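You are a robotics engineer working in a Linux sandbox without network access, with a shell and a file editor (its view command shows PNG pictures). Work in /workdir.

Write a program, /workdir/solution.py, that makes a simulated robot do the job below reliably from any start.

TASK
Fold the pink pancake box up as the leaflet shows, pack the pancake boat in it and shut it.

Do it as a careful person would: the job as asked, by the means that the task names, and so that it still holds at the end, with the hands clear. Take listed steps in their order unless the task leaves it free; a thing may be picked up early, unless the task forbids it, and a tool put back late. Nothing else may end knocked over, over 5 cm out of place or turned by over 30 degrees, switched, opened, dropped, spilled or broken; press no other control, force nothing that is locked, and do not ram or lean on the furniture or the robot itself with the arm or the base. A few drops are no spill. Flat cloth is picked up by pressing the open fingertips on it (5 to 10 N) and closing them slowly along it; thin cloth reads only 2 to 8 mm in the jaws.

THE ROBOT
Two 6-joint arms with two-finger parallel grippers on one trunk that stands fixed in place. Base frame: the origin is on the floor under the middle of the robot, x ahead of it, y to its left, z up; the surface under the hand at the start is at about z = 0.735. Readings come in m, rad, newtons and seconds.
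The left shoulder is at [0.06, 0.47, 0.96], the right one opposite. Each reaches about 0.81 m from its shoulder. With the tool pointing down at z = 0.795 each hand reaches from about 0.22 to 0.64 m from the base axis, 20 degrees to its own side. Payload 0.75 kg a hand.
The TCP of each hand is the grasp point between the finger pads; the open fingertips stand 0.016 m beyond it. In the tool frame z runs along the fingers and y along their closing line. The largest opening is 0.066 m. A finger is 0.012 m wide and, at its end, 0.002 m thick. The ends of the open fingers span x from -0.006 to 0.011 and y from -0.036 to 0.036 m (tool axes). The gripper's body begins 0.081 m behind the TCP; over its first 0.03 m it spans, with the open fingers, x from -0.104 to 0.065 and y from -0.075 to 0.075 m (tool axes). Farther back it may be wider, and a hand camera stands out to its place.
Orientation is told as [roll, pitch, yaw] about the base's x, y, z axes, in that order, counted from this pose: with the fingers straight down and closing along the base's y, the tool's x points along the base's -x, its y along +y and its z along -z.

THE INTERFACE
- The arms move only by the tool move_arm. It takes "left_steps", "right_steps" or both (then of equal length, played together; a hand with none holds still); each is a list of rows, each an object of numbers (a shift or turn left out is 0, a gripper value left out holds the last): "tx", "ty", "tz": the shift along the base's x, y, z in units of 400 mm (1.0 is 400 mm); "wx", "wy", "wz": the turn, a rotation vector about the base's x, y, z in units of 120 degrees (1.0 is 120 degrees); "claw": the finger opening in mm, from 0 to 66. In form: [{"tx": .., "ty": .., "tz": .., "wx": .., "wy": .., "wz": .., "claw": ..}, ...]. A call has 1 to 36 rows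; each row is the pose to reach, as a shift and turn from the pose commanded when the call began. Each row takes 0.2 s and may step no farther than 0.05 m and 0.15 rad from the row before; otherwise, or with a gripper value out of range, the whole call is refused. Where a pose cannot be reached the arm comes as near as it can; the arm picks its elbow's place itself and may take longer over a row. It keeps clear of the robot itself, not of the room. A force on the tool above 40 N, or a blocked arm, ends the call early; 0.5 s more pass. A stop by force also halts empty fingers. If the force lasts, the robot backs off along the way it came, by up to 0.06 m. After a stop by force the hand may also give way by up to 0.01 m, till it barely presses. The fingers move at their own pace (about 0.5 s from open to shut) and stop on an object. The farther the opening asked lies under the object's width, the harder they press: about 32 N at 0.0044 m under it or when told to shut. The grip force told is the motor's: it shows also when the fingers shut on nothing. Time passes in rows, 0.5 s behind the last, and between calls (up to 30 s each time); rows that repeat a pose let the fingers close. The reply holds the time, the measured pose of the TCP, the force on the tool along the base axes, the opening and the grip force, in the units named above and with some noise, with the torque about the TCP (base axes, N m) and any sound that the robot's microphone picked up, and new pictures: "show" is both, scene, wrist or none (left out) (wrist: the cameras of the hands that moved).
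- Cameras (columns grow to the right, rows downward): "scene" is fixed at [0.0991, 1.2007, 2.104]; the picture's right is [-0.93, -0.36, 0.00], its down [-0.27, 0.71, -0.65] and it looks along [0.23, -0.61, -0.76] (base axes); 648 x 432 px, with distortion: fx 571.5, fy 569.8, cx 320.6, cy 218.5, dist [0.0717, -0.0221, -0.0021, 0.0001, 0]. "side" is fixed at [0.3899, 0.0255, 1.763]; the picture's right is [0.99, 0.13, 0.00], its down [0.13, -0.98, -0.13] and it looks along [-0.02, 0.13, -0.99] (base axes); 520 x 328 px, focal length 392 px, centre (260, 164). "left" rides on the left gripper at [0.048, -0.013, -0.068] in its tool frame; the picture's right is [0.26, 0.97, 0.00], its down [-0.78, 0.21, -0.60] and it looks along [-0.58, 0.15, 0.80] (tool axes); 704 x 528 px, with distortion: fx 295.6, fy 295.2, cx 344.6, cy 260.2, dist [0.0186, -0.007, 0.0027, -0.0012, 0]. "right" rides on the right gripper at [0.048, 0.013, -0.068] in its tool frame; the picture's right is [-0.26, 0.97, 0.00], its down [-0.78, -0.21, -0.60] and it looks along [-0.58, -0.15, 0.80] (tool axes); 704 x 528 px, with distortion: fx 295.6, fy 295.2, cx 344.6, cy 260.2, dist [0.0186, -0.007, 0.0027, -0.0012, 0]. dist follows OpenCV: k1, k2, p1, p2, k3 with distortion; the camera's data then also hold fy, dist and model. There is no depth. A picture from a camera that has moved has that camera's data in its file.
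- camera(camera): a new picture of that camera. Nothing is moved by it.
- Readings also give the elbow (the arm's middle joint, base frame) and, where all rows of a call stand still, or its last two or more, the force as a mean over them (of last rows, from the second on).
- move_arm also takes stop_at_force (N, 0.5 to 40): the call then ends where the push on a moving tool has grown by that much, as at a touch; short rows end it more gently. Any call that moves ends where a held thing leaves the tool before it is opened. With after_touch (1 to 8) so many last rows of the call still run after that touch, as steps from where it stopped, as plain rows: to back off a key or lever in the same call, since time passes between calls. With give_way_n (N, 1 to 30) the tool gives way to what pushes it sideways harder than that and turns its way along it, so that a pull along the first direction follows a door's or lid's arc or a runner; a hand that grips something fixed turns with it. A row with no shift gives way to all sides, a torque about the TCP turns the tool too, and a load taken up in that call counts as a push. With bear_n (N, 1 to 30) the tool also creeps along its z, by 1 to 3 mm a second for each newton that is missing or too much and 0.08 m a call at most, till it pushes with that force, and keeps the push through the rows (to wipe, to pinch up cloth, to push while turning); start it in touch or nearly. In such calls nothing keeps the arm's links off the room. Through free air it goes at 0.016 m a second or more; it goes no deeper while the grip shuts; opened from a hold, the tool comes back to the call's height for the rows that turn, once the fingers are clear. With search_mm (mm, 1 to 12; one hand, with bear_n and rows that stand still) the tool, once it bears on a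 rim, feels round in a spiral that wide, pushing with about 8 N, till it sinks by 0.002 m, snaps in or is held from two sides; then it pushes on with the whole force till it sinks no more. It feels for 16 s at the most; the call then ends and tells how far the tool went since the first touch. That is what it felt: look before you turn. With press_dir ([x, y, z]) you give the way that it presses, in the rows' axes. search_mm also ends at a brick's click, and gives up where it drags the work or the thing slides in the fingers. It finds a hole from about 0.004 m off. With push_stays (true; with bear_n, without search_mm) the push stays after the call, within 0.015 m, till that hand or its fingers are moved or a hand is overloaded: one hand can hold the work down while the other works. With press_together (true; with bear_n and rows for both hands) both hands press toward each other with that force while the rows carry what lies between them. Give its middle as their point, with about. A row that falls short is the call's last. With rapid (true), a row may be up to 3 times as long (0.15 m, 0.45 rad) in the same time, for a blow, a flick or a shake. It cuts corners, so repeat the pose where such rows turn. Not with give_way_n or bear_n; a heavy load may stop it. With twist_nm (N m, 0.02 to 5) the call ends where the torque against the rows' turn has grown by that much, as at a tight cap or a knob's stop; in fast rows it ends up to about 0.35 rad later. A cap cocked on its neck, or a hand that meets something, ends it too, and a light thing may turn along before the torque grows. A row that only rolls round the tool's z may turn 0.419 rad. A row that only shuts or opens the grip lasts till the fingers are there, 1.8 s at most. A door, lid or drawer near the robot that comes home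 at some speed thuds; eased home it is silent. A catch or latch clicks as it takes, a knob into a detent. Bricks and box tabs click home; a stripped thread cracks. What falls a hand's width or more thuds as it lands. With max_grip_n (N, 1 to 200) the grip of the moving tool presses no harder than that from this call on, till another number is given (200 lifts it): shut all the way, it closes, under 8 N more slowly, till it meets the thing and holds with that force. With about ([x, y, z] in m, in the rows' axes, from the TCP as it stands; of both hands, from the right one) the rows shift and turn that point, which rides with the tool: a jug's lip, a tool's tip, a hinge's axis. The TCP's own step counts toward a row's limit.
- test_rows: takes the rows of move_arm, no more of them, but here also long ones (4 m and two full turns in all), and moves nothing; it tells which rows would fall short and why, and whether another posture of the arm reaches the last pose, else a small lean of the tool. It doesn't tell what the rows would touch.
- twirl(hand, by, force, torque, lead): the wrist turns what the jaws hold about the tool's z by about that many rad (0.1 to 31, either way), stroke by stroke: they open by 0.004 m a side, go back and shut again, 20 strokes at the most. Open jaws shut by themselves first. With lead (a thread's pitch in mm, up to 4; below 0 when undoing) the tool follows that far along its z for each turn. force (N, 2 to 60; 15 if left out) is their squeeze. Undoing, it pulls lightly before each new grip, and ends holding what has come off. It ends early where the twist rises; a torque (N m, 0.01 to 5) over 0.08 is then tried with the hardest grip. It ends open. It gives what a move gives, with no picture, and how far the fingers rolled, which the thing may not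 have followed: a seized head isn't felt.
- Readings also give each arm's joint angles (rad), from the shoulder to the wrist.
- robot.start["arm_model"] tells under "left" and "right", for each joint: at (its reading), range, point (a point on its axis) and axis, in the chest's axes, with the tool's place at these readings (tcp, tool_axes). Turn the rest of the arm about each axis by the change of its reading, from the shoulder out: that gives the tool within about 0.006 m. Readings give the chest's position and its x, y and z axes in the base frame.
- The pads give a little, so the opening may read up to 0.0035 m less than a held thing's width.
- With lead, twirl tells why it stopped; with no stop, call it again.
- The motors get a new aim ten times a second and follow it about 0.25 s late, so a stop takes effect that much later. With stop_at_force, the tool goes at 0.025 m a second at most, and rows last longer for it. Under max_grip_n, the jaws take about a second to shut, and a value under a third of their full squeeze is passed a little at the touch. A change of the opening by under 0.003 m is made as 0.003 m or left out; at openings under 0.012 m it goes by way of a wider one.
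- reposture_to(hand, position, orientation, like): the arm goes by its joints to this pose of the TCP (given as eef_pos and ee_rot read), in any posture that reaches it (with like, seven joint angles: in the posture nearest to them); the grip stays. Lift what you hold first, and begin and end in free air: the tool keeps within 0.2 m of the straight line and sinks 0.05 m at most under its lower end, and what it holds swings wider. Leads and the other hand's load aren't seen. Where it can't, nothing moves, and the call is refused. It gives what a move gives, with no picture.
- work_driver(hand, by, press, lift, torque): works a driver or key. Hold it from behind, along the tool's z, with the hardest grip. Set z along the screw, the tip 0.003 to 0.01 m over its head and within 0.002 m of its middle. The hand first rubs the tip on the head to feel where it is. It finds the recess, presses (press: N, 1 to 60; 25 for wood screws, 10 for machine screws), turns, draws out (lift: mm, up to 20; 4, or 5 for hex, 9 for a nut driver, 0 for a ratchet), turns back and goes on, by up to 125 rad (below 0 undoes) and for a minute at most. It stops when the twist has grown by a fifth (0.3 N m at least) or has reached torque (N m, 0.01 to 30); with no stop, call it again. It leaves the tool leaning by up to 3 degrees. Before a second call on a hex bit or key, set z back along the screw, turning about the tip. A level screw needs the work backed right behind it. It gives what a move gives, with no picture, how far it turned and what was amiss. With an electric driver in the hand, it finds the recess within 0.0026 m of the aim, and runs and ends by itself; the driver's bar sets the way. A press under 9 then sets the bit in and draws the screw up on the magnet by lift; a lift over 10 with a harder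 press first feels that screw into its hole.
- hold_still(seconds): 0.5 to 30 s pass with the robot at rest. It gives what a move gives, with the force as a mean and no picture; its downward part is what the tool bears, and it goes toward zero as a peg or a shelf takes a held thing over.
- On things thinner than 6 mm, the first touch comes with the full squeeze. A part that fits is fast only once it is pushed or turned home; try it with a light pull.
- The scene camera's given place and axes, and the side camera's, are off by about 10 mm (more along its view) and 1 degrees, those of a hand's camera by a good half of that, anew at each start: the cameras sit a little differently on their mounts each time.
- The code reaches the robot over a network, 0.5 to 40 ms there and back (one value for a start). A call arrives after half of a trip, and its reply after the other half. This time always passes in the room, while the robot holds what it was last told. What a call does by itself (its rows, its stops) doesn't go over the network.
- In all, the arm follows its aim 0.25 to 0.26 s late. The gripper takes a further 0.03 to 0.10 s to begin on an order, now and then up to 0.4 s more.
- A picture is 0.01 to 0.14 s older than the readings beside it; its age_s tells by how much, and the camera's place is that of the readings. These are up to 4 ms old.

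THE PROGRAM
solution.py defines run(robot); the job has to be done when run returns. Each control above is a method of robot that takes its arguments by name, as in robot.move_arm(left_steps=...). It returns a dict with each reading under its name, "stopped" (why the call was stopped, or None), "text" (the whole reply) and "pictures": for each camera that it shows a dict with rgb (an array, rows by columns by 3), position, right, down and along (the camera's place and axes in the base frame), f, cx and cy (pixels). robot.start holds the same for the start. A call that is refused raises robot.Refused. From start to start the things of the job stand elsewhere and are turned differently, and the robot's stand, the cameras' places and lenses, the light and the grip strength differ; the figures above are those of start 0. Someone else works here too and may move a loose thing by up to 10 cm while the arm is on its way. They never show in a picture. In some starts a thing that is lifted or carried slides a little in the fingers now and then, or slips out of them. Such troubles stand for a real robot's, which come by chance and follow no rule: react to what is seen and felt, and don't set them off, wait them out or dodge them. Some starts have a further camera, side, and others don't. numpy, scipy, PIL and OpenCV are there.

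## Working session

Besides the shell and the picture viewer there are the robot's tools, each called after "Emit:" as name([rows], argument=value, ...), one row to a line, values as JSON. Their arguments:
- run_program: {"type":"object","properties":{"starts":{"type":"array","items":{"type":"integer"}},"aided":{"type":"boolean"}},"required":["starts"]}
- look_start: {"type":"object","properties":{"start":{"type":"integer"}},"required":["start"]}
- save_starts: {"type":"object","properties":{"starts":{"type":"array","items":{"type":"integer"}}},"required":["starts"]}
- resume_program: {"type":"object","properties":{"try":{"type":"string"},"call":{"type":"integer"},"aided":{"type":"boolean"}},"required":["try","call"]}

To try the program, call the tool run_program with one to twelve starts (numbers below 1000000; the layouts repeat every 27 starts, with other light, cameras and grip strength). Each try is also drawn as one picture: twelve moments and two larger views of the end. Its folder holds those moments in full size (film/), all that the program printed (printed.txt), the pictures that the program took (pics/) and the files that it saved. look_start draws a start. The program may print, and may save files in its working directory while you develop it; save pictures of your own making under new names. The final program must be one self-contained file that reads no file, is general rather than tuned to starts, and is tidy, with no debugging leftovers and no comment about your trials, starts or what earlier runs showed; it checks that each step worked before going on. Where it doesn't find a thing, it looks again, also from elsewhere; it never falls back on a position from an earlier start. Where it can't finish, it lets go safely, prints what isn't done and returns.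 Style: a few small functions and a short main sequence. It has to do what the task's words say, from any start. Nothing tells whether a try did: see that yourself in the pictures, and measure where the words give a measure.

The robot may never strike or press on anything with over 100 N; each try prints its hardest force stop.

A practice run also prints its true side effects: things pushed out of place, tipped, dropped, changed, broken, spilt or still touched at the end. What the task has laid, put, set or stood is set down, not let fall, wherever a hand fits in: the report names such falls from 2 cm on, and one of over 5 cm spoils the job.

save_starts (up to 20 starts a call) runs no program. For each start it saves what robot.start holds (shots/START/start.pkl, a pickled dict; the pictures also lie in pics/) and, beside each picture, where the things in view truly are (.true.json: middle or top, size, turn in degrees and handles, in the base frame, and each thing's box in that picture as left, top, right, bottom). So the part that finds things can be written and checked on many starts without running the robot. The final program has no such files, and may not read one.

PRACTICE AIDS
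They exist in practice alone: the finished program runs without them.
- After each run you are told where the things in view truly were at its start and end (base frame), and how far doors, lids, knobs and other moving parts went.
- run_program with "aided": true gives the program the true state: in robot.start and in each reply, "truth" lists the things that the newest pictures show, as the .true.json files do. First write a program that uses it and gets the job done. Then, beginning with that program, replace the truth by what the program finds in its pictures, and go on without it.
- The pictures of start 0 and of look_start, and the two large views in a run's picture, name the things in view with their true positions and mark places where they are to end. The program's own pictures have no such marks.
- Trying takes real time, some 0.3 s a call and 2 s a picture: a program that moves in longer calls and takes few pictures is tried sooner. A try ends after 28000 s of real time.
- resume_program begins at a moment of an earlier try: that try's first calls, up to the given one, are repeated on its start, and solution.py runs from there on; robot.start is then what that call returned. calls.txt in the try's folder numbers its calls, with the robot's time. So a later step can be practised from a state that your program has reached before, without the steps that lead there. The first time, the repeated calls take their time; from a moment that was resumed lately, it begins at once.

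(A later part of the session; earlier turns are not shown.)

```bash
cd /workdir; cat prog/a_core.py prog/c_move.py
```

```text
"""Fold the pink pancake box, pack the pancake boat in it and shut it.

Places on the box are in mm and degrees, from the middle of its floor: u toward the lid, v to the left, z up from the table.
"""
import cv2
import numpy as np
from scipy.ndimage import map_coordinates
from scipy.optimize import least_squares
from scipy.spatial.transform import Rotation

MM = 1e-3
UP = np.array([0.0, 0.0, 1.0])
TABLE = 0.735


class Mishap(Exception):
    """A step went wrong and may be tried again."""


class Unfinished(Exception):
    """The job cannot be finished."""


# ---------------------------------------------------------------- geometry

inv, norm = np.linalg.inv, np.linalg.norm


def unit(v):
    return v / norm(v, axis=-1, keepdims=True)


def heading(angle):
    return np.array([np.cos(np.radians(angle)), np.sin(np.radians(angle)), 0])


def rotation(vec):
    return cv2.Rodrigues(np.asarray(vec, float))[0]


def frame(R=np.eye(3), p=(0, 0, 0)):
    T = np.eye(4)
    T[:3, :3], T[:3, 3] = R, p
    return T


def twist(x):
    return frame(rotation(x[:3]), x[3:6])


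def hinge(axis, point, angle):
    R = rotation(np.multiply(axis, angle))
    return frame(R, point - R @ point)


def about(axis, point, angle):
    return hinge(axis, np.array(point) * MM, np.radians(angle))


def shift(u=0, v=0, z=0):
    return frame(p=np.array([u, v, z]) * MM)


def flat(u, v, yaw=0):
    return shift(u, v) @ about(UP, (0, 0, 0), yaw)


def yaw_of(pose):
    return np.degrees(np.arctan2(-pose[0, 1], pose[1, 1]))


def apply(T, points):
    return np.asarray(points) @ T[:3, :3].T + T[:3, 3]


def gap(A, B):
    """Shift and turn that lead from pose A to pose B."""
    return B[:3, 3] - A[:3, 3], Rotation.from_matrix(B[:3, :3] @ A[:3, :3].T).as_rotvec()


def near(A, B, distance, angle):
    move, turn = gap(A, B)
    return norm(move) < distance * MM and norm(turn) < np.radians(angle)


def blend(A, B, k):
    move, turn = gap(A, B)
    return frame(rotation(turn * k) @ A[:3, :3], A[:3, 3] + move * k)


def raised(pose, height):
    return shift(z=height) @ pose


def lifted(pose, height):
    return raised(pose, max(0, height - pose[2, 3] / MM))


# ---------------------------------------------------------------- arms

DOWN = np.diag([-1.0, 1.0, -1.0])
TIP = np.array([3.4, 0.0, 16.0]) * MM                       # between the fingertips, in the tool's frame
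JOINTS = [0, 1, 3, 4, 5, 6]
SLACK = np.array([1, 1.2, 1.5, 4, 3, 6]) * MM               # per joint, rad: changes too small to chase,
DROOP = np.array([0, -14.7, -8.7, 0, 0, 0]) * MM            # sag under the arm's weight,
DEAD_BAND = np.array([3.1, 11.8, 8.2, 2.2, 3, 2.8]) * MM    # and lag from friction
STIFFNESS = np.array([70, 240, 230, 30, 100, 10])           # N m / rad


def hand(u, v, z, spin=0, lean=0, toward=0):
    """Fingertip pose: the wrist leans toward the heading `toward`."""
    R = rotation(np.radians(lean) * heading(toward + 90)) @ rotation(np.radians(spin) * UP) @ DOWN
    return frame(R, np.array([u, v, z]) * MM)


def mirrored(arm, u, v, z, spin=0, lean=0, toward=0):
    """A pose given for the left hand, or its mirror image for the right one."""
    return hand(u, arm.side * v, z, arm.side * spin, lean, arm.side * toward)


def finger(pose, side, claw):
    """Hand pose that puts the inner edge of one fingertip (side +1 or -1 along the tool's y) at `pose`."""
    return pose @ shift(v=-side * claw / 2)


def at(pose, push=(0, 0, 0), claw=None):
    """A waypoint: the pose, the force to push with there, and the opening (as before if left out)."""
    return pose if isinstance(pose, tuple) else (pose, np.array(push, float), claw)


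class Arm:
    """One arm, with a model of its soft joints. Poses are those of the point between the fingertips."""

    def __init__(self, name, start):
        model, chest, picture = start["arm_model"][name], np.array(start["chest position"]), start["pictures"][name]
        self.name, self.side = name, 1 if name == "left" else -1
        self.axes = unit(np.array(model["axis"])[JOINTS])
        self.points = np.array(model["point"])[JOINTS] + chest
        self.limits = np.array(model["range"])[JOINTS]
        self.q0 = np.array(model["at"])[JOINTS]
        R = Rotation.from_matrix(np.transpose(model["tool_axes"])).as_matrix()
        self.tip0 = frame(R, model["tcp"] + chest + R @ TIP)
        self.base, self.zero = frame(p=-TABLE * UP), np.zeros(6)
        self.read(start)
        R = Rotation.from_matrix(np.transpose([picture["right"], picture["down"], picture["along"]])).as_matrix()
        self.mount = inv(self.chain(self.q)[0]) @ frame(R, picture["position"])
        self.balance = white_balance(picture["rgb"])
        self.aim, self.goal, self.claw = self.q, self.pose(), 66
        self.way, self.trim, self.push = np.zeros(6), np.zeros(6), np.zeros(3)

    def chain(self, q):
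        """Fingertip pose and Jacobian at these joint angles."""
        T, axes, points = np.eye(4), [], []
        for axis, point, angle in zip(self.axes, self.points, q - self.q0):
            axes.append(T[:3, :3] @ axis)
            points.append(apply(T, point))
            T = T @ hinge(axis, point, angle)
        T = T @ self.tip0
        return T, np.hstack([np.cross(axes, T[:3, 3] - points), axes]).T

    def solve(self, goal, q):
        for _ in range(40):
            T, J = self.chain(q)
            miss = np.concatenate(gap(T, goal))
            if np.abs(miss).max() < 1e-5:
                return q
            step = np.linalg.solve(J.T @ J + 1e-6 * np.eye(6), J.T @ miss)
            q = q + step / max(1, np.abs(step).max() / 0.3)
        return None

    def read(self, reply):
        R = Rotation.from_euler("xyz", reply[self.name + "_ee_rot"]).as_matrix() @ DOWN
        q = np.array(reply[self.name + "_joint angles"])[JOINTS]
        exact = self.solve(frame(R, reply[self.name + "_eef_pos"] + R @ TIP), q)
        self.q = q if exact is None else exact
        self.width = reply[self.name + "_width"] / MM

    def pose(self):
        return self.base @ self.chain(self.q + self.zero)[0]

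    def reaches(self, pose):
        """Whether the elbow stays bent and the shoulder clear of its stop."""
        wrist = apply(inv(self.base) @ pose, [0, 0, -0.216]) - self.points[1]
        return np.arccos(min(1, norm(wrist) / 0.606)) + min(0, np.arcsin(unit(wrist)[2])) > np.radians(12.3)

    def joints(self, goal, start):
        q = self.solve(inv(self.base) @ goal, start + self.zero)
        if q is None or np.any(np.abs(q - self.zero - self.limits.mean(1)) > np.ptp(self.limits, axis=1) / 2 - 0.03):
            raise Mishap(f"the {self.name} hand cannot reach {goal[:3, 3].round(3)}")
        return q - self.zero

    def lag(self, q):
        """How far the aim must lead the joints to hold them at q with the wanted push."""
        T, J = self.chain(q)
        lever = J[2] + np.cross(J[3:].T, -0.16 * T[:3, 2])[:, 2]
        load = np.array([1, lever[1] / -0.4, lever[2] / -0.265, 1, 1, 1])
        return load * (DROOP + DEAD_BAND * self.way) + J[:3].T @ self.push / STIFFNESS

    def trace(self, waypoints, speed):
        """Rows through waypoints, at most `speed` mm apart and easing into the last."""
        path = [(self.goal, self.push, self.claw)]
        for left, point in enumerate(waypoints, 1 - len(waypoints)):
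            (A, a, c), (B, b, d) = path[-1], at(point)
            d = c if d is None else d
            move, turn = map(norm, gap(A, B))
            count = np.ceil(max(move / MM / speed, turn / min(0.1, 0.012 * speed), norm(b - a) / 4, abs(d - c) / 20, 1e-6))
            steps = np.arange(1, count + 1)
            if left == 0 and move / count > 6 * MM:
                steps = np.r_[steps[:-1], count - 0.4, count - 0.12, count]
            path += [(blend(A, B, k), a + (b - a) * k, c + (d - c) * k) for k in steps / count]
        return path[1:]

    def lead(self, path):
        """Joint aims and openings that follow a path of (pose, push, claw)."""
        chain = [self.joints(self.goal, self.q) if self.push.any() else self.q]
        for pose, _, _ in path:
            chain.append(self.joints(pose, chain[-1]))
        q, aims = chain[0], []
        for last, wanted, (self.goal, self.push, self.claw) in zip(chain, chain[1:], path):
            moving = np.abs(wanted - q) > SLACK
            self.way = np.where(moving, np.sign(wanted - q), self.way)
            self.trim = self.trim * np.exp(-np.abs(wanted - last) / 0.1)
            q = np.where(moving, wanted, q)
            aims.append((wanted + self.lag(wanted) + self.trim, self.claw))
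        return aims

    def learn(self, before):
        """Trim the aims by how far the joints really trail them."""
        surprise = self.aim - self.q - self.lag(self.q) - self.trim
        telling = ((self.q - before) * self.way > MM) | (surprise * self.way > 0)
        self.trim = np.clip(self.trim + 0.8 * surprise * telling, -0.015, 0.015)

    def rows(self, aims):
        tcp = frame(p=-TIP)
        first, rows = self.chain(self.aim)[0] @ tcp, []
        for aim, claw in aims:
            move, turn = gap(first, self.chain(aim)[0] @ tcp)
            values = np.r_[move / 0.4, turn / np.radians(120), np.clip(claw, 0, 66)]
            rows.append(dict(zip(("tx", "ty", "tz", "wx", "wy", "wz", "claw"), values.tolist())))
        return rows


class Rig:
    """Both arms, and what is known of the box: its pose and the angles of the creases that have been worked."""

    def __init__(self, robot):
        self.robot, self.clicks = robot, 0
        self.arms = self.left, self.right = Arm("left", robot.start), Arm("right", robot.start)
        self.box, self.angles = np.eye(4), {}

    def other(self, arm):
        return self.right if arm is self.left else self.left

    def sync(self, arm):
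        """Order the arm to where it is, so that later shifts count from a known aim."""
        q = arm.q + DROOP
        tcp = arm.chain(q)[0] @ frame(p=-TIP)
        arm.read(self.robot.reposture_to(hand=arm.name, position=tcp[:3, 3].tolist(), like=np.insert(q, 2, 0).tolist(),
                                         orientation=Rotation.from_matrix(tcp[:3, :3] @ DOWN).as_euler("xyz").tolist()))
        arm.aim, arm.goal, arm.way, arm.push = q, arm.pose(), np.zeros(6), np.zeros(3)

    def play(self, aims, **options):
        """Send joint aims, 36 rows a call."""
        count = max(map(len, aims.values()))
        for k in range(0, count, 36):
            part = {arm: [a[min(i, len(a) - 1)] for i in range(k, min(k + 36, count))] for arm, a in aims.items()}
            reply = self.robot.move_arm(**{arm.name + "_steps": arm.rows(a) for arm, a in part.items()}, **options)
            self.clicks += reply["text"].count("click")
            for arm in self.arms:
                arm.read(reply)
            for arm, a in part.items():
                arm.aim = a[-1][0]
            if reply["stopped"] or any("out of reach" in key for key in reply):
                for arm in part:
                    self.sync(arm)
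                raise Mishap(reply["stopped"] or "a pose was out of reach")

    def move(self, paths, speed=25, free=True):
        """Lead hands through waypoints; `free` tells that they end touching nothing."""
        before = {arm: arm.q for arm in paths}
        self.play({arm: arm.lead(arm.trace(waypoints, speed)) for arm, waypoints in paths.items()})
        for arm in paths:
            if free and not arm.push.any():
                arm.learn(before[arm])

    def settle(self, arm):
        """Creep until the fingertips are where they should be."""
        for _ in range(3):
            if not near(arm.pose(), arm.goal, 1.2, 10):
                self.move({arm: [arm.goal]})

    def grip(self, arm, claw, **options):
        arm.claw = claw
        self.play({arm: [(arm.aim, claw)] * 3}, **options)

    def wait(self, seconds):
        reply = self.robot.hold_still(seconds=seconds)
        self.clicks += reply["text"].count("click")
        for arm in self.arms:
            arm.read(reply)

    def look(self, arm):
        return View(self.robot.camera(camera=arm.name)["pictures"][arm.name], arm)


# ---------------------------------------------------------------- getting about

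def route(arm, pose, claw, height=85):
    """Waypoints over the walls to a pose; the hand turns at that end of the way which is farther out."""
    A, B = lifted(arm.goal, height), lifted(pose, height)
    spot = max(A, B, key=lambda T: arm.side * T[1, 3])[:3, 3]
    turns = [A, B] if near(A, B, 2000, 125) else [A, mirrored(arm, 0, 0, 0, 0, 20, 90), B]
    return [A] + [frame(T[:3, :3], spot) for T in turns] + [at(B, claw=claw), pose]


def travel(rig, arm, pose, claw, height=85):
    """Go to a pose given in the box's frame."""
    rig.move({arm: route(arm, rig.box @ pose, claw, height)})
    rig.settle(arm)


def placed(rig, waypoints):
    return [(rig.box @ pose, rig.box[:3, :3] @ push, claw) for pose, push, claw in map(at, waypoints)]


def work(rig, arm, waypoints, speed):
    """Work on the card with one hand while the other, if it holds the card, braces against its pushes."""
    path, other = arm.trace(placed(rig, waypoints), speed), rig.other(arm)
    aims = {arm: arm.lead(path)}
    if other.push[2] < -5:
        aims[other] = other.lead([(other.goal, np.r_[-0.7 * push[:2], other.push[2]], other.claw) for _, push, _ in path])
    rig.play(aims)


def both(rig, waypoints, speed):
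    """Lead the hands along mirrored ways, so that their pushes on the box cancel."""
    rig.move({arm: placed(rig, waypoints(arm)) for arm in rig.arms}, speed, free=False)


def hold(rig, arm, pose, force=16, claw=0):
    """Pin the card to the table."""
    travel(rig, arm, raised(pose, 6), claw)
    rig.move({arm: placed(rig, [pose, at(pose, -force * UP)])}, 4)


def check_pinch(arm):
    if not 1 < arm.width < 15:
        raise Mishap(f"the {arm.name} hand missed the card")


def pinch(rig, arm, pose, claw, height=85):
    """Slide the open fingers over the card's edge and shut them on its faces."""
    travel(rig, arm, pose @ shift(z=-45), claw, height)
    work(rig, arm, [pose], 10)
    rig.grip(arm, 0)
    check_pinch(arm)


def let_go(rig, arm, claw=36, back=50):
    """Stop pushing, open, and draw the fingers back along themselves."""
    rig.move({arm: [arm.goal, at(arm.goal, claw=claw), arm.goal, arm.goal @ shift(z=-back)]}, 12, free=False)


def leave(rig, arm, height=85):
    rig.move({arm: [arm.goal, lifted(arm.goal, height)]}, free=False)


# ---------------------------------------------------------------- keeping track of the box

LOOKOUT = (-15, 150, 150, -90, 20, 90)
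CALIBRATION_VIEWS = [(20, 120, 150, 0, 20, 130), (0, 130, 90, -60, 25, 90), (20, 122, 110, -110, 10, 60), (-30, 150, 60, -40, 35, 100),
                     (30, 120, 100, 10, 35, 60), (-20, 110, 130, -20, 25, 170), (60, 120, 110, -140, 30, 110), (10, 124, 70, -70, 0, 0)]


def beside(box, arm, view):
    """A pose for looking, as near the box as the arm gets with ease."""
    x, y = box[:2, 3] / MM
    return flat(np.clip(x, 300, 360), arm.side * np.clip(arm.side * y, -45, 230)) @ mirrored(arm, *view)


def free_arms(rig):
    return [arm for arm in rig.arms if not arm.push.any()]


def find_box(rig):
    """Search the table for the box, from where the hands are and then from other places."""
    for y in (None, 0, 200, -150):
        if y is not None:
            rig.move({arm: route(arm, beside(flat(320, y), arm, (0, 150, 250, -45, 15, 110)), 66, 250) for arm in free_arms(rig)})
        views = [rig.look(arm) for arm in free_arms(rig)]
        box, angles = fit_box(views, search_box(views, rig.angles), rig.angles)
        if agreement(views, box, angles) > 0.8:
            rig.box = box
            return
    raise Unfinished("the box is not to be seen")


def inspect(rig, expected=()):
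    """Look at the box with the free hands and measure its pose and folds; `expected` holds the angles just worked for."""
    for _ in range(2):
        rig.move({arm: route(arm, beside(rig.box, arm, LOOKOUT), 66) for arm in free_arms(rig)})
        views = [rig.look(arm) for arm in free_arms(rig)]
        box, angles = fit_box(views, rig.box, {**rig.angles, **dict(expected)}, expected)
        for name in expected:
            angles[name] = scan_angle(views, box, {**angles, name: expected[name]}, name)
        box, angles = fit_box(views, box, angles, expected)
        if agreement(views, box, angles) > 0.8:
            rig.box, rig.angles = box, angles
            return
        find_box(rig)
    raise Unfinished("the box does not look as it should")


def calibrate(rig):
    """Tie both arms to the flat blank; gives how many pictures agreed, for the arm with fewer."""
    fits, counts = [Calibration(arm, rig.box) for arm in rig.arms], []
    rig.move({arm: route(arm, beside(rig.box, arm, CALIBRATION_VIEWS[0]), 66, 150) for arm in rig.arms})
    for view in CALIBRATION_VIEWS:
        rig.move({arm: [beside(rig.box, arm, view)] for arm in rig.arms})
        counts.append([fit.add(rig.look(fit.arm)) for fit in fits])
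    as_read = [inv(arm.base) @ rig.box for arm in rig.arms]
    rig.box = flat(*np.mean([[*T[:2, 3] / MM, yaw_of(T)] for T in as_read], 0))
    for arm, T in zip(rig.arms, as_read):
        arm.base = rig.box @ inv(T)
        arm.goal = arm.pose()
    return np.sum(np.array(counts) > 30, 0).min()


def drag(rig, goal):
    """Press a fingertip of each hand on the flat card and slide it to a place."""
    def touch(arm, box, spot):
        x, y, _ = box[:3, 3] / MM + box[:3, :3] @ (spot[0], arm.side * spot[1], 0)
        return mirrored(arm, x, arm.side * y, 4, 0, 28, np.interp(x, [320, 450], [90, 125]))
    ways = {}
    for arm in rig.arms:
        for spot in ((0, 125), (40, 125), (-40, 125), (-20, 195), (-40, 210), (40, 70), (-35, 70)):
            way = [touch(arm, blend(rig.box, goal, k), spot) for k in np.linspace(0, 1, 8)]
            if all(arm.reaches(pose) and pose[0, 3] > 0.25 for pose in way):
                ways.setdefault(arm, way)
    if not ways:
        raise Unfinished("the box is out of reach")
    rig.move({arm: route(arm, raised(way[0], 6), 0) for arm, way in ways.items()})
    press, paths = -6 * UP, {}
    for arm, way in ways.items():
        pull = press + 2.7 * unit(gap(way[0], way[-1])[0])
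        paths[arm] = [way[0], at(way[0], press), *(at(pose, pull) for pose in way), at(way[-1], press), way[-1], raised(way[-1], 4)]
    rig.move(paths, 8, free=False)


def slide(rig, goal):
    for _ in range(9):
        if near(rig.box, goal, 6, 2):
            return
        drag(rig, blend(rig.box, goal, min(1, 0.14 / norm(gap(rig.box, goal)[0]))))
        inspect(rig)
    raise Unfinished("the blank does not slide to where both hands reach it")
```

```bash
cd /workdir; cat prog/d_fold.py prog/f_main.py
```

```text
# ---------------------------------------------------------------- folding the tray

class Crease:
    """A level crease through (u, v); its flap reaches `length` toward the heading `out`. Stiffness is in N m / rad."""

    def __init__(self, u, v, out, length, stiffness, spin=0):
        self.point, self.out, self.length, self.stiffness, self.spin = np.array([u, v, 1.0]), out, length, stiffness, spin

    def along(self, angle):
        return heading(self.out) * np.cos(np.radians(angle)) + UP * np.sin(np.radians(angle))

    def spring(self, radius, angle):
        """The force that holds the flap at this angle."""
        return self.stiffness / MM * min(np.radians(angle), 0.42 * np.radians(angle) + 0.1) / radius * self.along(angle + 90)

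    def pad(self, radius, angle, lean, claw):
        """Pose with the tip of the outer finger on the flap."""
        pose = hand(*(self.point + radius * self.along(angle)), self.spin, lean, self.out)
        return finger(pose, np.sign(pose[:3, 1] @ self.along(0)), claw)


def prise(rig, arm, crease):
    """Bear on a flat flap's cut edge with one fingertip and lift it until the crease takes a set."""
    def edge(off, angle):
        return crease.pad(crease.length + off, angle, 5, 50)

    def bear(angle):
        return at(edge(-1, angle), -8 * crease.along(angle) + min(1.5, angle / 12) * crease.along(angle + 90))
    travel(rig, arm, raised(edge(5, 0), 6), 50)
    touch = [at(raised(edge(5, 0), -1), -3 * UP), at(raised(edge(-1, 0), -1), -2 * UP - 3 * crease.along(0))]
    work(rig, arm, touch + [bear(a) for a in range(0, 43, 3)] + [bear(42)] * 5, 2)
    work(rig, arm, [edge(1, 42), edge(9, 37)], 4)


def overfold(rig, arm, crease, top, claw, lean):
    """Reach under a raised flap and hold it laid over, so that it springs back to upright."""
    def under(radius, angle):
        return crease.pad(radius, angle, lean + angle / 12, claw)
    reach, radius = crease.length, crease.length - 11
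    travel(rig, arm, under(reach + 11, 20), claw)
    arc = [at(under(radius, a), crease.spring(radius, a)) for a in (*range(20, top, 12), top)]
    work(rig, arm, [under(reach + 6, 5), under(reach - 5, 6), *arc], 6)
    rig.wait(8)
    work(rig, arm, [under(radius, a) for a in range(top - 15, 60, -15)] + [under(reach + 20, 65)], 10)


def fold_back_ear(rig, arm):
    other, ear = rig.other(arm), Crease(82, 95 * arm.side, 90 * arm.side, 54.5, 0.06)
    hold(rig, other, finger(hand(82, -68 * arm.side, 3.3), arm.side, 56), claw=56)
    if rig.angles.get(arm.name + " back ear", 0) < 12:
        prise(rig, arm, ear)
    overfold(rig, arm, ear, 166, 50, 25)
    leave(rig, other)


def bend_back(rig, arm):
    """Take the back wall by its standing ear and crease it, so that it stays off the table."""
    def grip(angle):
        return about([0, -1, 0], [59, 0, 1.5], angle) @ mirrored(arm, 89, 95, 36.5, 0, 28, 0)
    other, wall = rig.other(arm), Crease(59, 0, 0, 58, 0.5)
    hold(rig, other, mirrored(other, -10, 30, 4, 0, 30, 90))
    travel(rig, arm, shift(v=-7 * arm.side) @ grip(0), 50)
    work(rig, arm, [at(grip(0), claw=20)], 4)
    rig.grip(arm, 0)
    check_pinch(arm)
    work(rig, arm, [at(grip(a), 0.6 * norm(wall.spring(46, a + 12)) * wall.along(a + 140)) for a in range(9, 73, 9)], 5)
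    rig.wait(6)
    work(rig, arm, [grip(a) for a in (60, 50, 40)], 6)
    let_go(rig, arm, 30, 45)
    leave(rig, other)


def hold_floor(rig, arm):
    hold(rig, arm, mirrored(arm, 10, 24, 4, 0, 30, 90), 22)


def lift_front(rig, arm):
    """Rock the blank on its back crease, slip a finger under the front wall and bend that up."""
    other, back, front = rig.other(arm), Crease(59, -20 * arm.side, 0, 58, 0.5), Crease(-59, 76 * arm.side, 180, 58, 0.5)

    def rocker(angle):
        return hand(*(back.point + 48 * back.along(angle) + 2.5 * UP), 0, 30, 90 * other.side)

    def wedge(angle, out=0):
        return shift(v=out * arm.side) @ finger(hand(*(front.point + 46 * front.along(angle)), 0, 48, 90 * arm.side), arm.side, 64)
    rest = rig.angles["back"]
    travel(rig, arm, wedge(4, 90), 64)
    travel(rig, other, rocker(rest + 18), 0)
    work(rig, other, [rocker(rest - 9)], 4)
    work(rig, arm, [wedge(4)], 10)
    work(rig, other, [rocker(rest + 15)], 5)
    hold_floor(rig, other)
    work(rig, arm, [at(wedge(a), front.spring(46, a)) for a in range(5, 46, 5)], 4)
    rig.wait(3)
    work(rig, arm, [wedge(30), wedge(15), wedge(15, 90)], 10)


def fold_front(rig, arm):
    if rig.angles.get("front", 0) < 12:
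        lift_front(rig, arm)
    else:
        hold_floor(rig, rig.other(arm))
    overfold(rig, arm, Crease(-59, 50 * arm.side, 180, 57.8, 0.5, -90 * arm.side), 160, 64, 10)
    leave(rig, rig.other(arm))


def fold_front_ear(rig, arm):
    """Hold the front wall leaning out, lead its ear round with one finger and squeeze it against the wall."""
    def peg(angle, claw):
        u, v, _ = (-59, 95, 0) + 32 * heading(90 - angle)
        return at(about([0, 1, 0], [-59, 0, 1.5], -7) @ mirrored(arm, u - claw / 2, v - 4, 34, -90, np.interp(angle, [-60, 90], [10, 28]), 90), claw=claw)
    other = rig.other(arm)
    grip = mirrored(other, -59, 52, 32, -90, 28, 90)
    pinch(rig, other, grip, 36)
    work(rig, other, [at(about([0, 1, 0], [-59, 0, 1.5], -8) @ grip, -10 * UP)], 3)
    inspect(rig, {"front": 82})
    travel(rig, arm, peg(-95, 0)[0], 0)
    work(rig, arm, [peg(a, np.clip(a + 30, 0, 48)) for a in range(-80, 121, 20)], 6)
    work(rig, arm, [peg(135, 30), peg(150, 20), peg(165, 10)], 3)
    rig.wait(7)
    work(rig, arm, [peg(150, 24), peg(120, 44), peg(95, 50), peg(65, 50)], 8)
    leave(rig, arm)
    let_go(rig, other)


def hold_back(rig, arm):
    """Take the back wall by its ear, stand it up and bear down on it."""
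    def grip(angle):
        return about([0, -1, 0], [59, 0, 1.5], angle - 90) @ mirrored(arm, 19, 95, 31.5, -180, 38, 180)
    rest = rig.angles["back"]
    travel(rig, arm, shift(v=-5 * arm.side) @ grip(rest), 50, 95)
    work(rig, arm, [at(grip(rest), claw=20)], 4)
    rig.grip(arm, 0)
    check_pinch(arm)
    work(rig, arm, [at(grip(a), -np.interp(a, [30, 60, 90], [4, 13, 17]) * UP) for a in np.linspace(rest, 90, 9)], 4)


def upright(arm, v, z, lean=0, claw=0):
    """Waypoint for the side wall with the inner fingertip at (v, z); the hand leans away from the lid."""
    pose = about([0, 1, 0], [-25, 0, z], -14) @ mirrored(arm, -25, v, z, 0, lean, 90)
    return at(finger(pose, -arm.side, claw), claw=claw)


def hold_side(rig, arm):
    """Pinch a finished side wall and bear down on it."""
    pose = upright(arm, 95, 25)[0]
    pinch(rig, arm, pose, 30, 70)
    work(rig, arm, [at(pose, -15 * UP)], 3)


def lift_side(rig, arm):
    """Prise up the flap's end, reach under it and bend the whole flap off the table."""
    side = Crease(-10, 98.2 * arm.side, 90 * arm.side, 120, 0.13)
    prise(rig, arm, Crease(-10, 160 * arm.side, 90 * arm.side, 58.5, 0.06))
    arc = [at(side.pad(np.interp(a, [0, 60], [110, 92]), a, 35, 50), side.spring(100, a)) for a in range(8, 65, 8)]
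    work(rig, arm, [side.pad(135, 8, 30, 50), side.pad(128, 2, 30, 50), side.pad(110, 2, 30, 50), *arc], 6)
    rig.wait(3)
    work(rig, arm, [side.pad(95, 45, 35, 50), side.pad(100, 25, 35, 50), side.pad(150, 20, 35, 50)], 10)


ROLL = [(175, 66, 50, 66), (150, 78, 55, 66), (125, 90, 55, 66), (98, 95, 55, 66), (75, 97, 55, 66), (58, 88, 50, 66),
        (50, 72, 38, 63.5), (48, 60, 26, 58), (54, 48, 12, 47), (61, 38, 3, 39), (66, 27, 0, 34), (68, 20, 0, 32), (71, 14, 0, 29)]


def roll_side(rig, arm):
    """Stand the outer wall up, roll the inner wall down over the ears and ease its tabs into the slots."""
    travel(rig, arm, upright(arm, 215, 66, 50, 66)[0], 66)
    work(rig, arm, [upright(arm, *step) for step in ROLL], 5)
    work(rig, arm, [upright(arm, 82, 14, 0, 18), upright(arm, 88, 14, 0, 12)], 3)
    rig.grip(arm, 0)
    work(rig, arm, [at(upright(arm, 94, 14)[0], -4 * UP)], 2)
    rig.grip(arm, 0, max_grip_n=7)
    rig.wait(1)
    rig.grip(arm, 14, max_grip_n=200)
    let_go(rig, arm, 24, 58)


def press_tabs(rig, arm):
    top = upright(arm, 92.5, 61)[0]
    travel(rig, arm, raised(top, 7), 0, 70)
    work(rig, arm, [at(top, -15 * UP)], 2)
    work(rig, arm, [top, raised(top, 15)], 5)


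def side_angles(arm, wall, rim, lining):
    return {arm.name + " wall": wall, arm.name + " rim": rim, arm.name + " lining": lining}


def fold_side(rig, arm):
    other = rig.other(arm)
    if rig.angles.get(other.name + " wall", 0) > 75:
        hold_side(rig, other)
    else:
        hold_back(rig, other)
    inspect(rig, {"back": 90})
    if rig.angles.get(arm.name + " wall", 0) < 15:
        lift_side(rig, arm)
        inspect(rig, side_angles(arm, 25, 4, 14))
    if min(rig.angles[arm.name + " wall"] - 15, rig.angles["back"] - 80) < 0:
        raise Mishap(f"the {arm.name} flap or the back wall is not raised")
    clicks = rig.clicks
    roll_side(rig, arm)
    press_tabs(rig, arm)
    if rig.clicks == clicks:
        raise Mishap(f"the {arm.name} tabs did not click")
    let_go(rig, other, 30, 42)
    rig.angles.update({"front": 90, arm.name + " front ear": 90, arm.name + " back ear": 90})


# ---------------------------------------------------------------- the job

FLAT_PLACE, TRAY_PLACE = flat(298, 0), flat(362, 0)


def recover(rig, reason):
    print("Letting go:", reason)
    for arm in rig.arms:
        rig.grip(arm, arm.claw, max_grip_n=200)
        let_go(rig, arm, min(66, arm.width + 24))


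def achieve(rig, step, arm, expected, slack=20):
    """Do a step until the pictures show each `expected` angle reached, but for `slack`."""
    for _ in range(3):
        try:
            step(rig, arm)
            smooth = True
        except Mishap as mishap:
            recover(rig, mishap)
            smooth = False
        inspect(rig, expected)
        if smooth and all(abs(rig.angles[name] - angle) < slack for name, angle in expected.items()):
            return
    raise Unfinished(f"{step.__name__.replace('_', ' ')} failed three times")


def lay_out(rig):
    """Find the blank, clear the boat away and bring the blank to where both hands reach all of it."""
    for arm in rig.arms:
        rig.sync(arm)
    find_box(rig)
    calibrate(rig)
    park_boat(rig, rig.right)
    for _ in range(3):
        inspect(rig)
        slide(rig, FLAT_PLACE)
        if calibrate(rig) == len(CALIBRATION_VIEWS):
            return inspect(rig)
    raise Unfinished("the pictures of the blank do not agree")


def fold_tray(rig):
    left, right = rig.arms
    for arm in right, left:
        achieve(rig, fold_back_ear, arm, {arm.name + " back ear": 103})
    achieve(rig, bend_back, left, {"back": 30}, 10)
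    slide(rig, TRAY_PLACE)
    achieve(rig, fold_front, right, {"front": 96, "left front ear": -45, "right front ear": -45}, 60)
    for arm in right, left:
        achieve(rig, fold_front_ear, arm, {arm.name + " front ear": 101})
    for arm in right, left:
        achieve(rig, fold_side, arm, side_angles(arm, 90, 90, 90), 60)


def fill(rig):
    achieve(rig, set_lid_back, rig.left, {"lid": -17}, 8)
    achieve(rig, pack, rig.right, {})


def close(rig):
    achieve(rig, tuck_wings, None, {"lid": 30, "left wing": 84, "right wing": 84})
    achieve(rig, shut, rig.left, {"lid": 90, "tuck": 90}, 12)


def run(robot):
    rig, stages = Rig(robot), [lay_out, fold_tray, fill, close]
    try:
        while stages:
            stages[0](rig)
            stages.pop(0)
        print("The boat is packed and the box is shut.")
    except (Mishap, Unfinished, robot.Refused) as reason:
        print("Not done:", ", ".join(stage.__name__.replace("_", " ") for stage in stages))
        recover(rig, reason)
```

```bash
cd /workdir; cat prog/b_see.py
```

```text
# ---------------------------------------------------------------- the box's shape

CARD = 3.0


def symmetric(points):
    return points + [(u, -v) for u, v in points[::-1]]


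def panel_table():
    """The blank's panels: the one each hangs on, a point of its crease, the heading it reaches to, and its outline."""
    table = {"floor": (None, (0, 0), 0, symmetric([(-59, 98.2), (59, 98.2)])),
             "front": ("floor", (-59, 0), 180, symmetric([(-107, 4), (-116.8, 10.5), (-116.8, 95), (-59, 95)])),
             "back": ("floor", (59, 0), 0, symmetric([(59, 95), (117.1, 95)])),
             "lid": ("back", (117.1, 0), 0, symmetric([(117.1, 86.9), (231.8, 86.9)])),
             "tuck": ("lid", (231.8, 0), 0, symmetric([(231.8, 82.5), (260, 82.5), (272, 79.4), (280.4, 71), (283.5, 59.5)]))}
    ear = [(61.5, 95), (61.5, 145), (65, 149.5), (99, 149.5), (113, 124), (115, 95)]
    wing = [(120, 86.9), (121, 96), (128, 107), (142, 119), (168, 135.5), (207.5, 135.5), (225, 86.9)]
    for side, s in (("left ", 1), ("right ", -1)):
        for name, parent, outline in (("front ear", "front", [(-u, v) for u, v in ear]), ("back ear", "back", ear), ("wing", "lid", wing),
                                      ("wall", "floor", [(-60, 98.2), (-60, 156.3), (60, 156.3), (60, 98.2)]),
                                      ("rim", side + "wall", [(-58, 156.3), (-58, 163.1), (58, 163.1), (58, 156.3)]),
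                                      ("lining", side + "rim", [(-56, 163.1), (-53, 219.5), (53, 219.5), (56, 163.1)])):
            table[side + name] = (parent, (0, s * outline[0][1]), s * 90, [(u, s * v) for u, v in outline])
    return table


def dense(outline):
    """An outline as points about 12 mm apart, in m."""
    corners = np.array([(u, v, 0) for u, v in outline])
    return np.concatenate([np.linspace(a, b, 1 + int(norm(b - a) / 12), endpoint=False) for a, b in zip(corners, np.roll(corners, -1, 0))]) * MM


PANELS = {name: (parent, np.cross(heading(out), UP), (*point, CARD / 2), dense(outline)) for name, (parent, point, out, outline) in panel_table().items()}
CUT = [[(-116.8, 10.5), (-116.8, 95)], [(-115, 95), (-113, 124), (-99, 149.5), (-65, 149.5)],
       [(-56, 163), (-53, 218.5), (-43, 218.5)], [(-19, 218.5), (19, 218.5)], [(43, 218.5), (53, 218.5), (56, 163)],
       [(65, 149.5), (99, 149.5), (113, 124), (114.5, 104)], [(128, 107), (142, 119), (168, 135.5), (207.5, 135.5), (225, 87)],
       [(233, 82.5), (260, 82.5), (272, 79.4), (280.4, 71), (283.5, 59.5), (283.5, 0)],
       [(20, 89), (42, 89)], [(-42, 89), (-20, 89)], [(42, 93.5), (20, 93.5)], [(-20, 93.5), (-42, 93.5)]]


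def panel_poses(box, angles):
    poses = {None: box}
    for name, (parent, axis, point, _) in PANELS.items():
        poses[name] = poses[parent] @ about(axis, point, angles[name]) if name in angles else poses[parent]
    return {name: poses[name] for name in PANELS}


def blank_edges():
    """Points on the flat blank's cut edges, each with the way along the edge and the way out of the card."""
    rows = []
    for line in CUT:
        for a, b in zip(np.array(line[:-1]), np.array(line[1:])):
            n, t = max(1, int(norm(b - a) / 6)), unit(b - a)
            for k in range(n):
                u, v = a + (b - a) * (k + 0.5) / n
                rows += [[[u, s * v, CARD], [t[0], s * t[1], 0], [-t[1], s * t[0], 0]] for s in (1, -1)]
    return np.array(rows) * MM


def finger_edges(width):
    """The same for the fingers as their camera sees them, about the point between the tips."""
    rows, w = [], width / 2 - 0.2
    for s in (1, -1):
        for k in np.linspace(4, 35, 10):
            rows.append([[4.9 + 0.202 * k, s * (w + 2.3 + 0.433 * k), -k], [0.202, s * 0.433, -1], [1, s, 0]])
            rows.append([[-4.9 - 0.359 * k, s * (w + 0.099 * k), -k], [-0.359, s * 0.099, -1], [-1, -s, 0]])
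        rows += [[[x, s * w, 0], [1, 0, 0], [0, -s, 1]] for x in np.linspace(-3, 3, 6)]
    return np.array(rows) * MM


# ---------------------------------------------------------------- seeing

WOOD = np.array([1.33, 1.0, 0.63])


def white_balance(rgb):
    """Gains that give the table top its usual colour."""
    pixels = cv2.blur(rgb, (5, 5)).reshape(-1, 3) + 1.0
    pixels = pixels[pixels[:, 0] > np.percentile(pixels[:, 0], 45)]
    ratios = pixels / pixels[:, 1:2]
    return (WOOD / np.median(ratios[ratios[:, 2] < np.percentile(ratios[:, 2], 35)], 0)).astype(np.float32)


def ramp(x, low, high):
    return np.clip((x - low) / (high - low), 0, 1)


class View:
    """A hand camera's picture without lens distortion and colour cast. Dark grey may hide the box, so it tells nothing."""

    def __init__(self, picture, arm):
        self.K = np.array([[picture["f"], 0, picture["cx"]], [0, picture.get("fy", picture["f"]), picture["cy"]], [0, 0, 1]])
        straight = cv2.undistort(picture["rgb"], self.K, np.array(picture.get("dist", np.zeros(5)), float))
        self.rgb = cv2.GaussianBlur(straight.astype(np.float32), (0, 0), 0.8) * arm.balance + 1
        self.camera, self.q, self.width = arm.pose() @ arm.mount, arm.q, arm.width
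        r, g, b = cv2.split(self.rgb)
        coloured = ramp(r / g, 1.12, 1.2) * ramp(r, 55, 75)
        self.known = np.maximum(coloured, ramp(g, 115, 140))
        self.pink = coloured * ramp(b / g, 0.72, 0.92)

    def pixels(self, points):
        """Where points of the camera's frame show."""
        return (points @ self.K.T)[..., :2] / np.maximum(points[..., 2:], MM)

    def silhouette(self, poses):
        mask, seen_from = np.zeros(self.pink.shape, np.uint8), inv(self.camera)
        for name, pose in poses.items():
            T = seen_from @ pose
            points = apply(T, PANELS[name][3] + (T[:3, 2] @ T[:3, 3] < 0) * CARD * MM * UP)
            points = points[points[:, 2] > 25 * MM]
            if len(points) > 2:
                cv2.fillPoly(mask, [np.int32(self.pixels(points) * 16)], 1, shift=4)
        return mask

    def misfit(self, poses, size):
        """Card that is expected but not seen (+) or seen but not expected (-), in squares of `size` pixels."""
        wrong = self.known * self.silhouette(poses) - self.pink
        return cv2.GaussianBlur(cv2.resize(wrong, None, fx=1 / size, fy=1 / size, interpolation=cv2.INTER_AREA), (3, 3), 0).ravel()


def align(views, model, spread, sizes=(16, 16, 16, 16, 8, 8, 4, 4)):
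    """The unknowns (mm and degrees, each within about `spread` of zero) with which the model's panels best cover what is pink."""
    def misfit(x):
        poses = model(x)
        return np.concatenate([view.misfit(poses, size) for view in views])
    x, prior = np.zeros(len(spread)), np.diag(np.power(spread, -2.0))
    for size in sizes:
        J = np.stack([(misfit(x + d) - misfit(x - d)) * 2 / size for d in np.eye(len(x)) * size / 4], 1)
        x -= np.linalg.solve(J.T @ J * size / 3 + prior, J.T @ misfit(x) * size / 3 + prior @ x)
    return x


def agreement(views, box, angles):
    """The share of the box's silhouette that is pink."""
    poses = panel_poses(box, angles)
    masks = [view.silhouette(poses) for view in views]
    return sum(np.sum(m * v.pink) for m, v in zip(masks, views)) / max(10000, sum(np.sum(m * v.known) for m, v in zip(masks, views)))


def search_box(views, angles):
    """The place on the table at which most of the box looks pink."""
    points = np.concatenate([apply(pose, 0.7 * PANELS[name][3][::4] + 0.3 * PANELS[name][3].mean(0)) for name, pose in panel_poses(np.eye(4), angles).items()])
    places = [flat(x, y, yaw) for x in range(200, 540, 20) for y in range(-240, 440, 20) for yaw in range(-90, 91, 10)]
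    score = np.zeros(len(places))
    for view in views:
        votes, seen_from = 2 * view.pink - view.known, inv(view.camera)
        for k, place in enumerate(places):
            column, row = view.pixels(apply(seen_from @ place, points)).T
            score[k] += map_coordinates(votes, [row, column], order=0).sum()
    return places[score.argmax()]


def fit_box(views, box, angles, worked=()):
    """The box's pose and angles that agree best with the pictures; those of the creases just `worked` may be far off."""
    def unpack(x):
        return box @ flat(*x[:3]), {name: angle + change for (name, angle), change in zip(angles.items(), x[3:])}
    spread = [20, 20, 10] + [25 if name in worked else 4 for name in angles]
    return unpack(align(views, lambda x: panel_poses(*unpack(x)), spread))


def scan_angle(views, box, angles, name):
    """The angle of one crease that agrees best with the pictures, leaning to the expected one."""
    def cost(angle):
        poses = panel_poses(box, {**angles, name: angle})
        return sum(np.sum(view.misfit(poses, 8) ** 2) for view in views) + 0.1 * abs(angle - angles[name])
    return min(angles[name] + np.arange(-110, 61, 10), key=cost)


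def spot_boat(view, floor=0):
    """The boat's pose from its row of three cream blobs on orange pancakes, or None. It stands `floor` mm over the table."""
    x, y = np.meshgrid(np.arange(200, 760), np.arange(-520, 420), indexing="ij")
    plan = view.pixels(apply(inv(view.camera), np.stack([x, y, np.full(x.shape, floor + 33)], -1) * MM))
    r, g, b = cv2.split(cv2.remap(view.rgb, plan.astype(np.float32), None, cv2.INTER_LINEAR) + 1)
    orange = cv2.blur(np.float32((r > 1.45 * g) & (b < 0.75 * g)), (33, 33))
    _, _, stats, middles = cv2.connectedComponentsWithStats(np.uint8((b > 0.78 * g) & (r < 1.25 * g) & (g > 80)))
    blobs = [m[::-1] + (200, -520) for m, s in zip(middles, stats) if 130 < s[4] < 600 and orange[int(m[1]), int(m[0])] > 0.35]
    for a in blobs:
        for c in blobs:
            middle = (a + c) / 2
            if a[1] < c[1] and 78 < norm(c - a) < 102 and any(norm(blob - middle) < 5 for blob in blobs):
                return flat(*middle, np.degrees(np.arctan2(*(c - a)[::-1])))
    return None


def match_edges(view, camera, edges, reach, contrast):
    """Search across each expected edge; gives the edge points that show, their pixels and normals."""
    points = edges[:, 0]
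    spot, ahead, outside = (view.pixels(apply(inv(camera), p)) for p in (points, points + edges[:, 1], points + edges[:, 2]))
    normal = unit((ahead - spot)[:, ::-1] * (1, -1) + 1e-9)
    normal *= np.sign(np.sum(normal * (outside - spot), 1))[:, None]
    offsets = np.arange(-reach - 3, reach + 3.1, 0.5)
    line = spot[:, None] + normal[:, None] * offsets[:, None]
    colours = np.stack([map_coordinates(view.rgb[..., k], [line[..., 1], line[..., 0]], order=1, cval=np.nan) for k in range(3)], -1)
    slope = np.abs(colours[:, 5:-7] - colours[:, 7:-5]).max(-1)
    score = np.nan_to_num(slope * (contrast(colours[:, :-12], colours[:, 12:]) > 15))
    best, rows = np.clip(score.argmax(1), 1, score.shape[1] - 2), np.arange(len(points))
    a, b, c = (slope[rows, best + k] for k in (-1, 0, 1))
    offset = offsets[6:-6][best] + np.clip(0.25 * (a - c) / np.minimum(a - 2 * b + c, -1e-6), -0.5, 0.5)
    seen = (score[rows, best] > 4) & np.isfinite(offset)
    return points[seen], (spot + normal * offset[:, None])[seen], normal[seen]


def card_step(inside, outside):
    r, g, b = np.moveaxis(inside, -1, 0)
    return (b - outside[..., 2]) * (b > 0.8 * g) * (r > 1.1 * g) * (r > 72) * (outside[..., 0] > 62)


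def finger_step(inside, outside):
    return (outside[..., 0] - inside[..., 0]) * (inside.max(-1) < 122)


def edge_misfit(view, camera, match):
    points, pixels, normals = match
    return np.sum((view.pixels(apply(inv(camera), points)) - pixels) * normals, 1)


class Calibration:
    """Finds an arm's place, joint zeros and camera seat from pictures of the flat blank and the fingers."""
    SPREAD = np.r_[[0.03] * 2, 0.1, [0.03] * 3, [0.002, 0.01, 0.01, 0.03, 0.03, 0.04], [0.008] * 3, [0.005] * 3]

    def __init__(self, arm, box):
        self.arm, self.box, self.base, self.mount = arm, box, inv(box) @ arm.base, arm.mount
        self.x, self.views = np.r_[np.zeros(6), arm.zero, np.zeros(6)], []

    def unpack(self, x):
        return twist(x[:6]) @ self.base, x[6:12], self.mount @ twist(x[12:])

    def cost(self, x, scale):
        base, zero, mount = self.unpack(x)
        parts = [(edge_misfit(view, base @ self.arm.chain(view.q + zero)[0] @ mount, card), edge_misfit(view, mount, fingers)) for view, card, fingers in self.views]
        r = np.concatenate(sum(parts, ())) / scale
        return np.r_[np.sign(r) * np.sqrt(np.log1p(r * r)) * 0.5, x / self.SPREAD]

    def add(self, view):
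        """Take in a picture; gives how many edge points of it agree with the others."""
        def blank(x):
            return view.camera @ twist(np.r_[np.radians(x[:3]), x[3:] * MM]) @ inv(view.camera) @ self.box
        camera = inv(blank(align([view], lambda x: panel_poses(blank(x), {}), [4, 4, 4, 20, 20, 20], (32,) * 4 + (16, 16, 8, 8, 4)))) @ view.camera
        arm, edges = self.arm, blank_edges()
        self.views.append(None)
        for reach, scale in ((20, 20), (10, 4), (5, 1), (3, 0.5)):
            self.views[-1] = view, match_edges(view, camera, edges, min(reach, 6), card_step), match_edges(view, arm.mount, finger_edges(view.width), reach, finger_step)
            self.x = least_squares(self.cost, self.x, x_scale=self.SPREAD, max_nfev=12, args=(scale,)).x
            base, arm.zero, arm.mount = self.unpack(self.x)
            arm.base = self.box @ base
            camera = inv(self.box) @ arm.pose() @ arm.mount
        arm.goal = arm.pose()
        return np.sum(np.abs(edge_misfit(view, camera, self.views[-1][1])) < 1)
```

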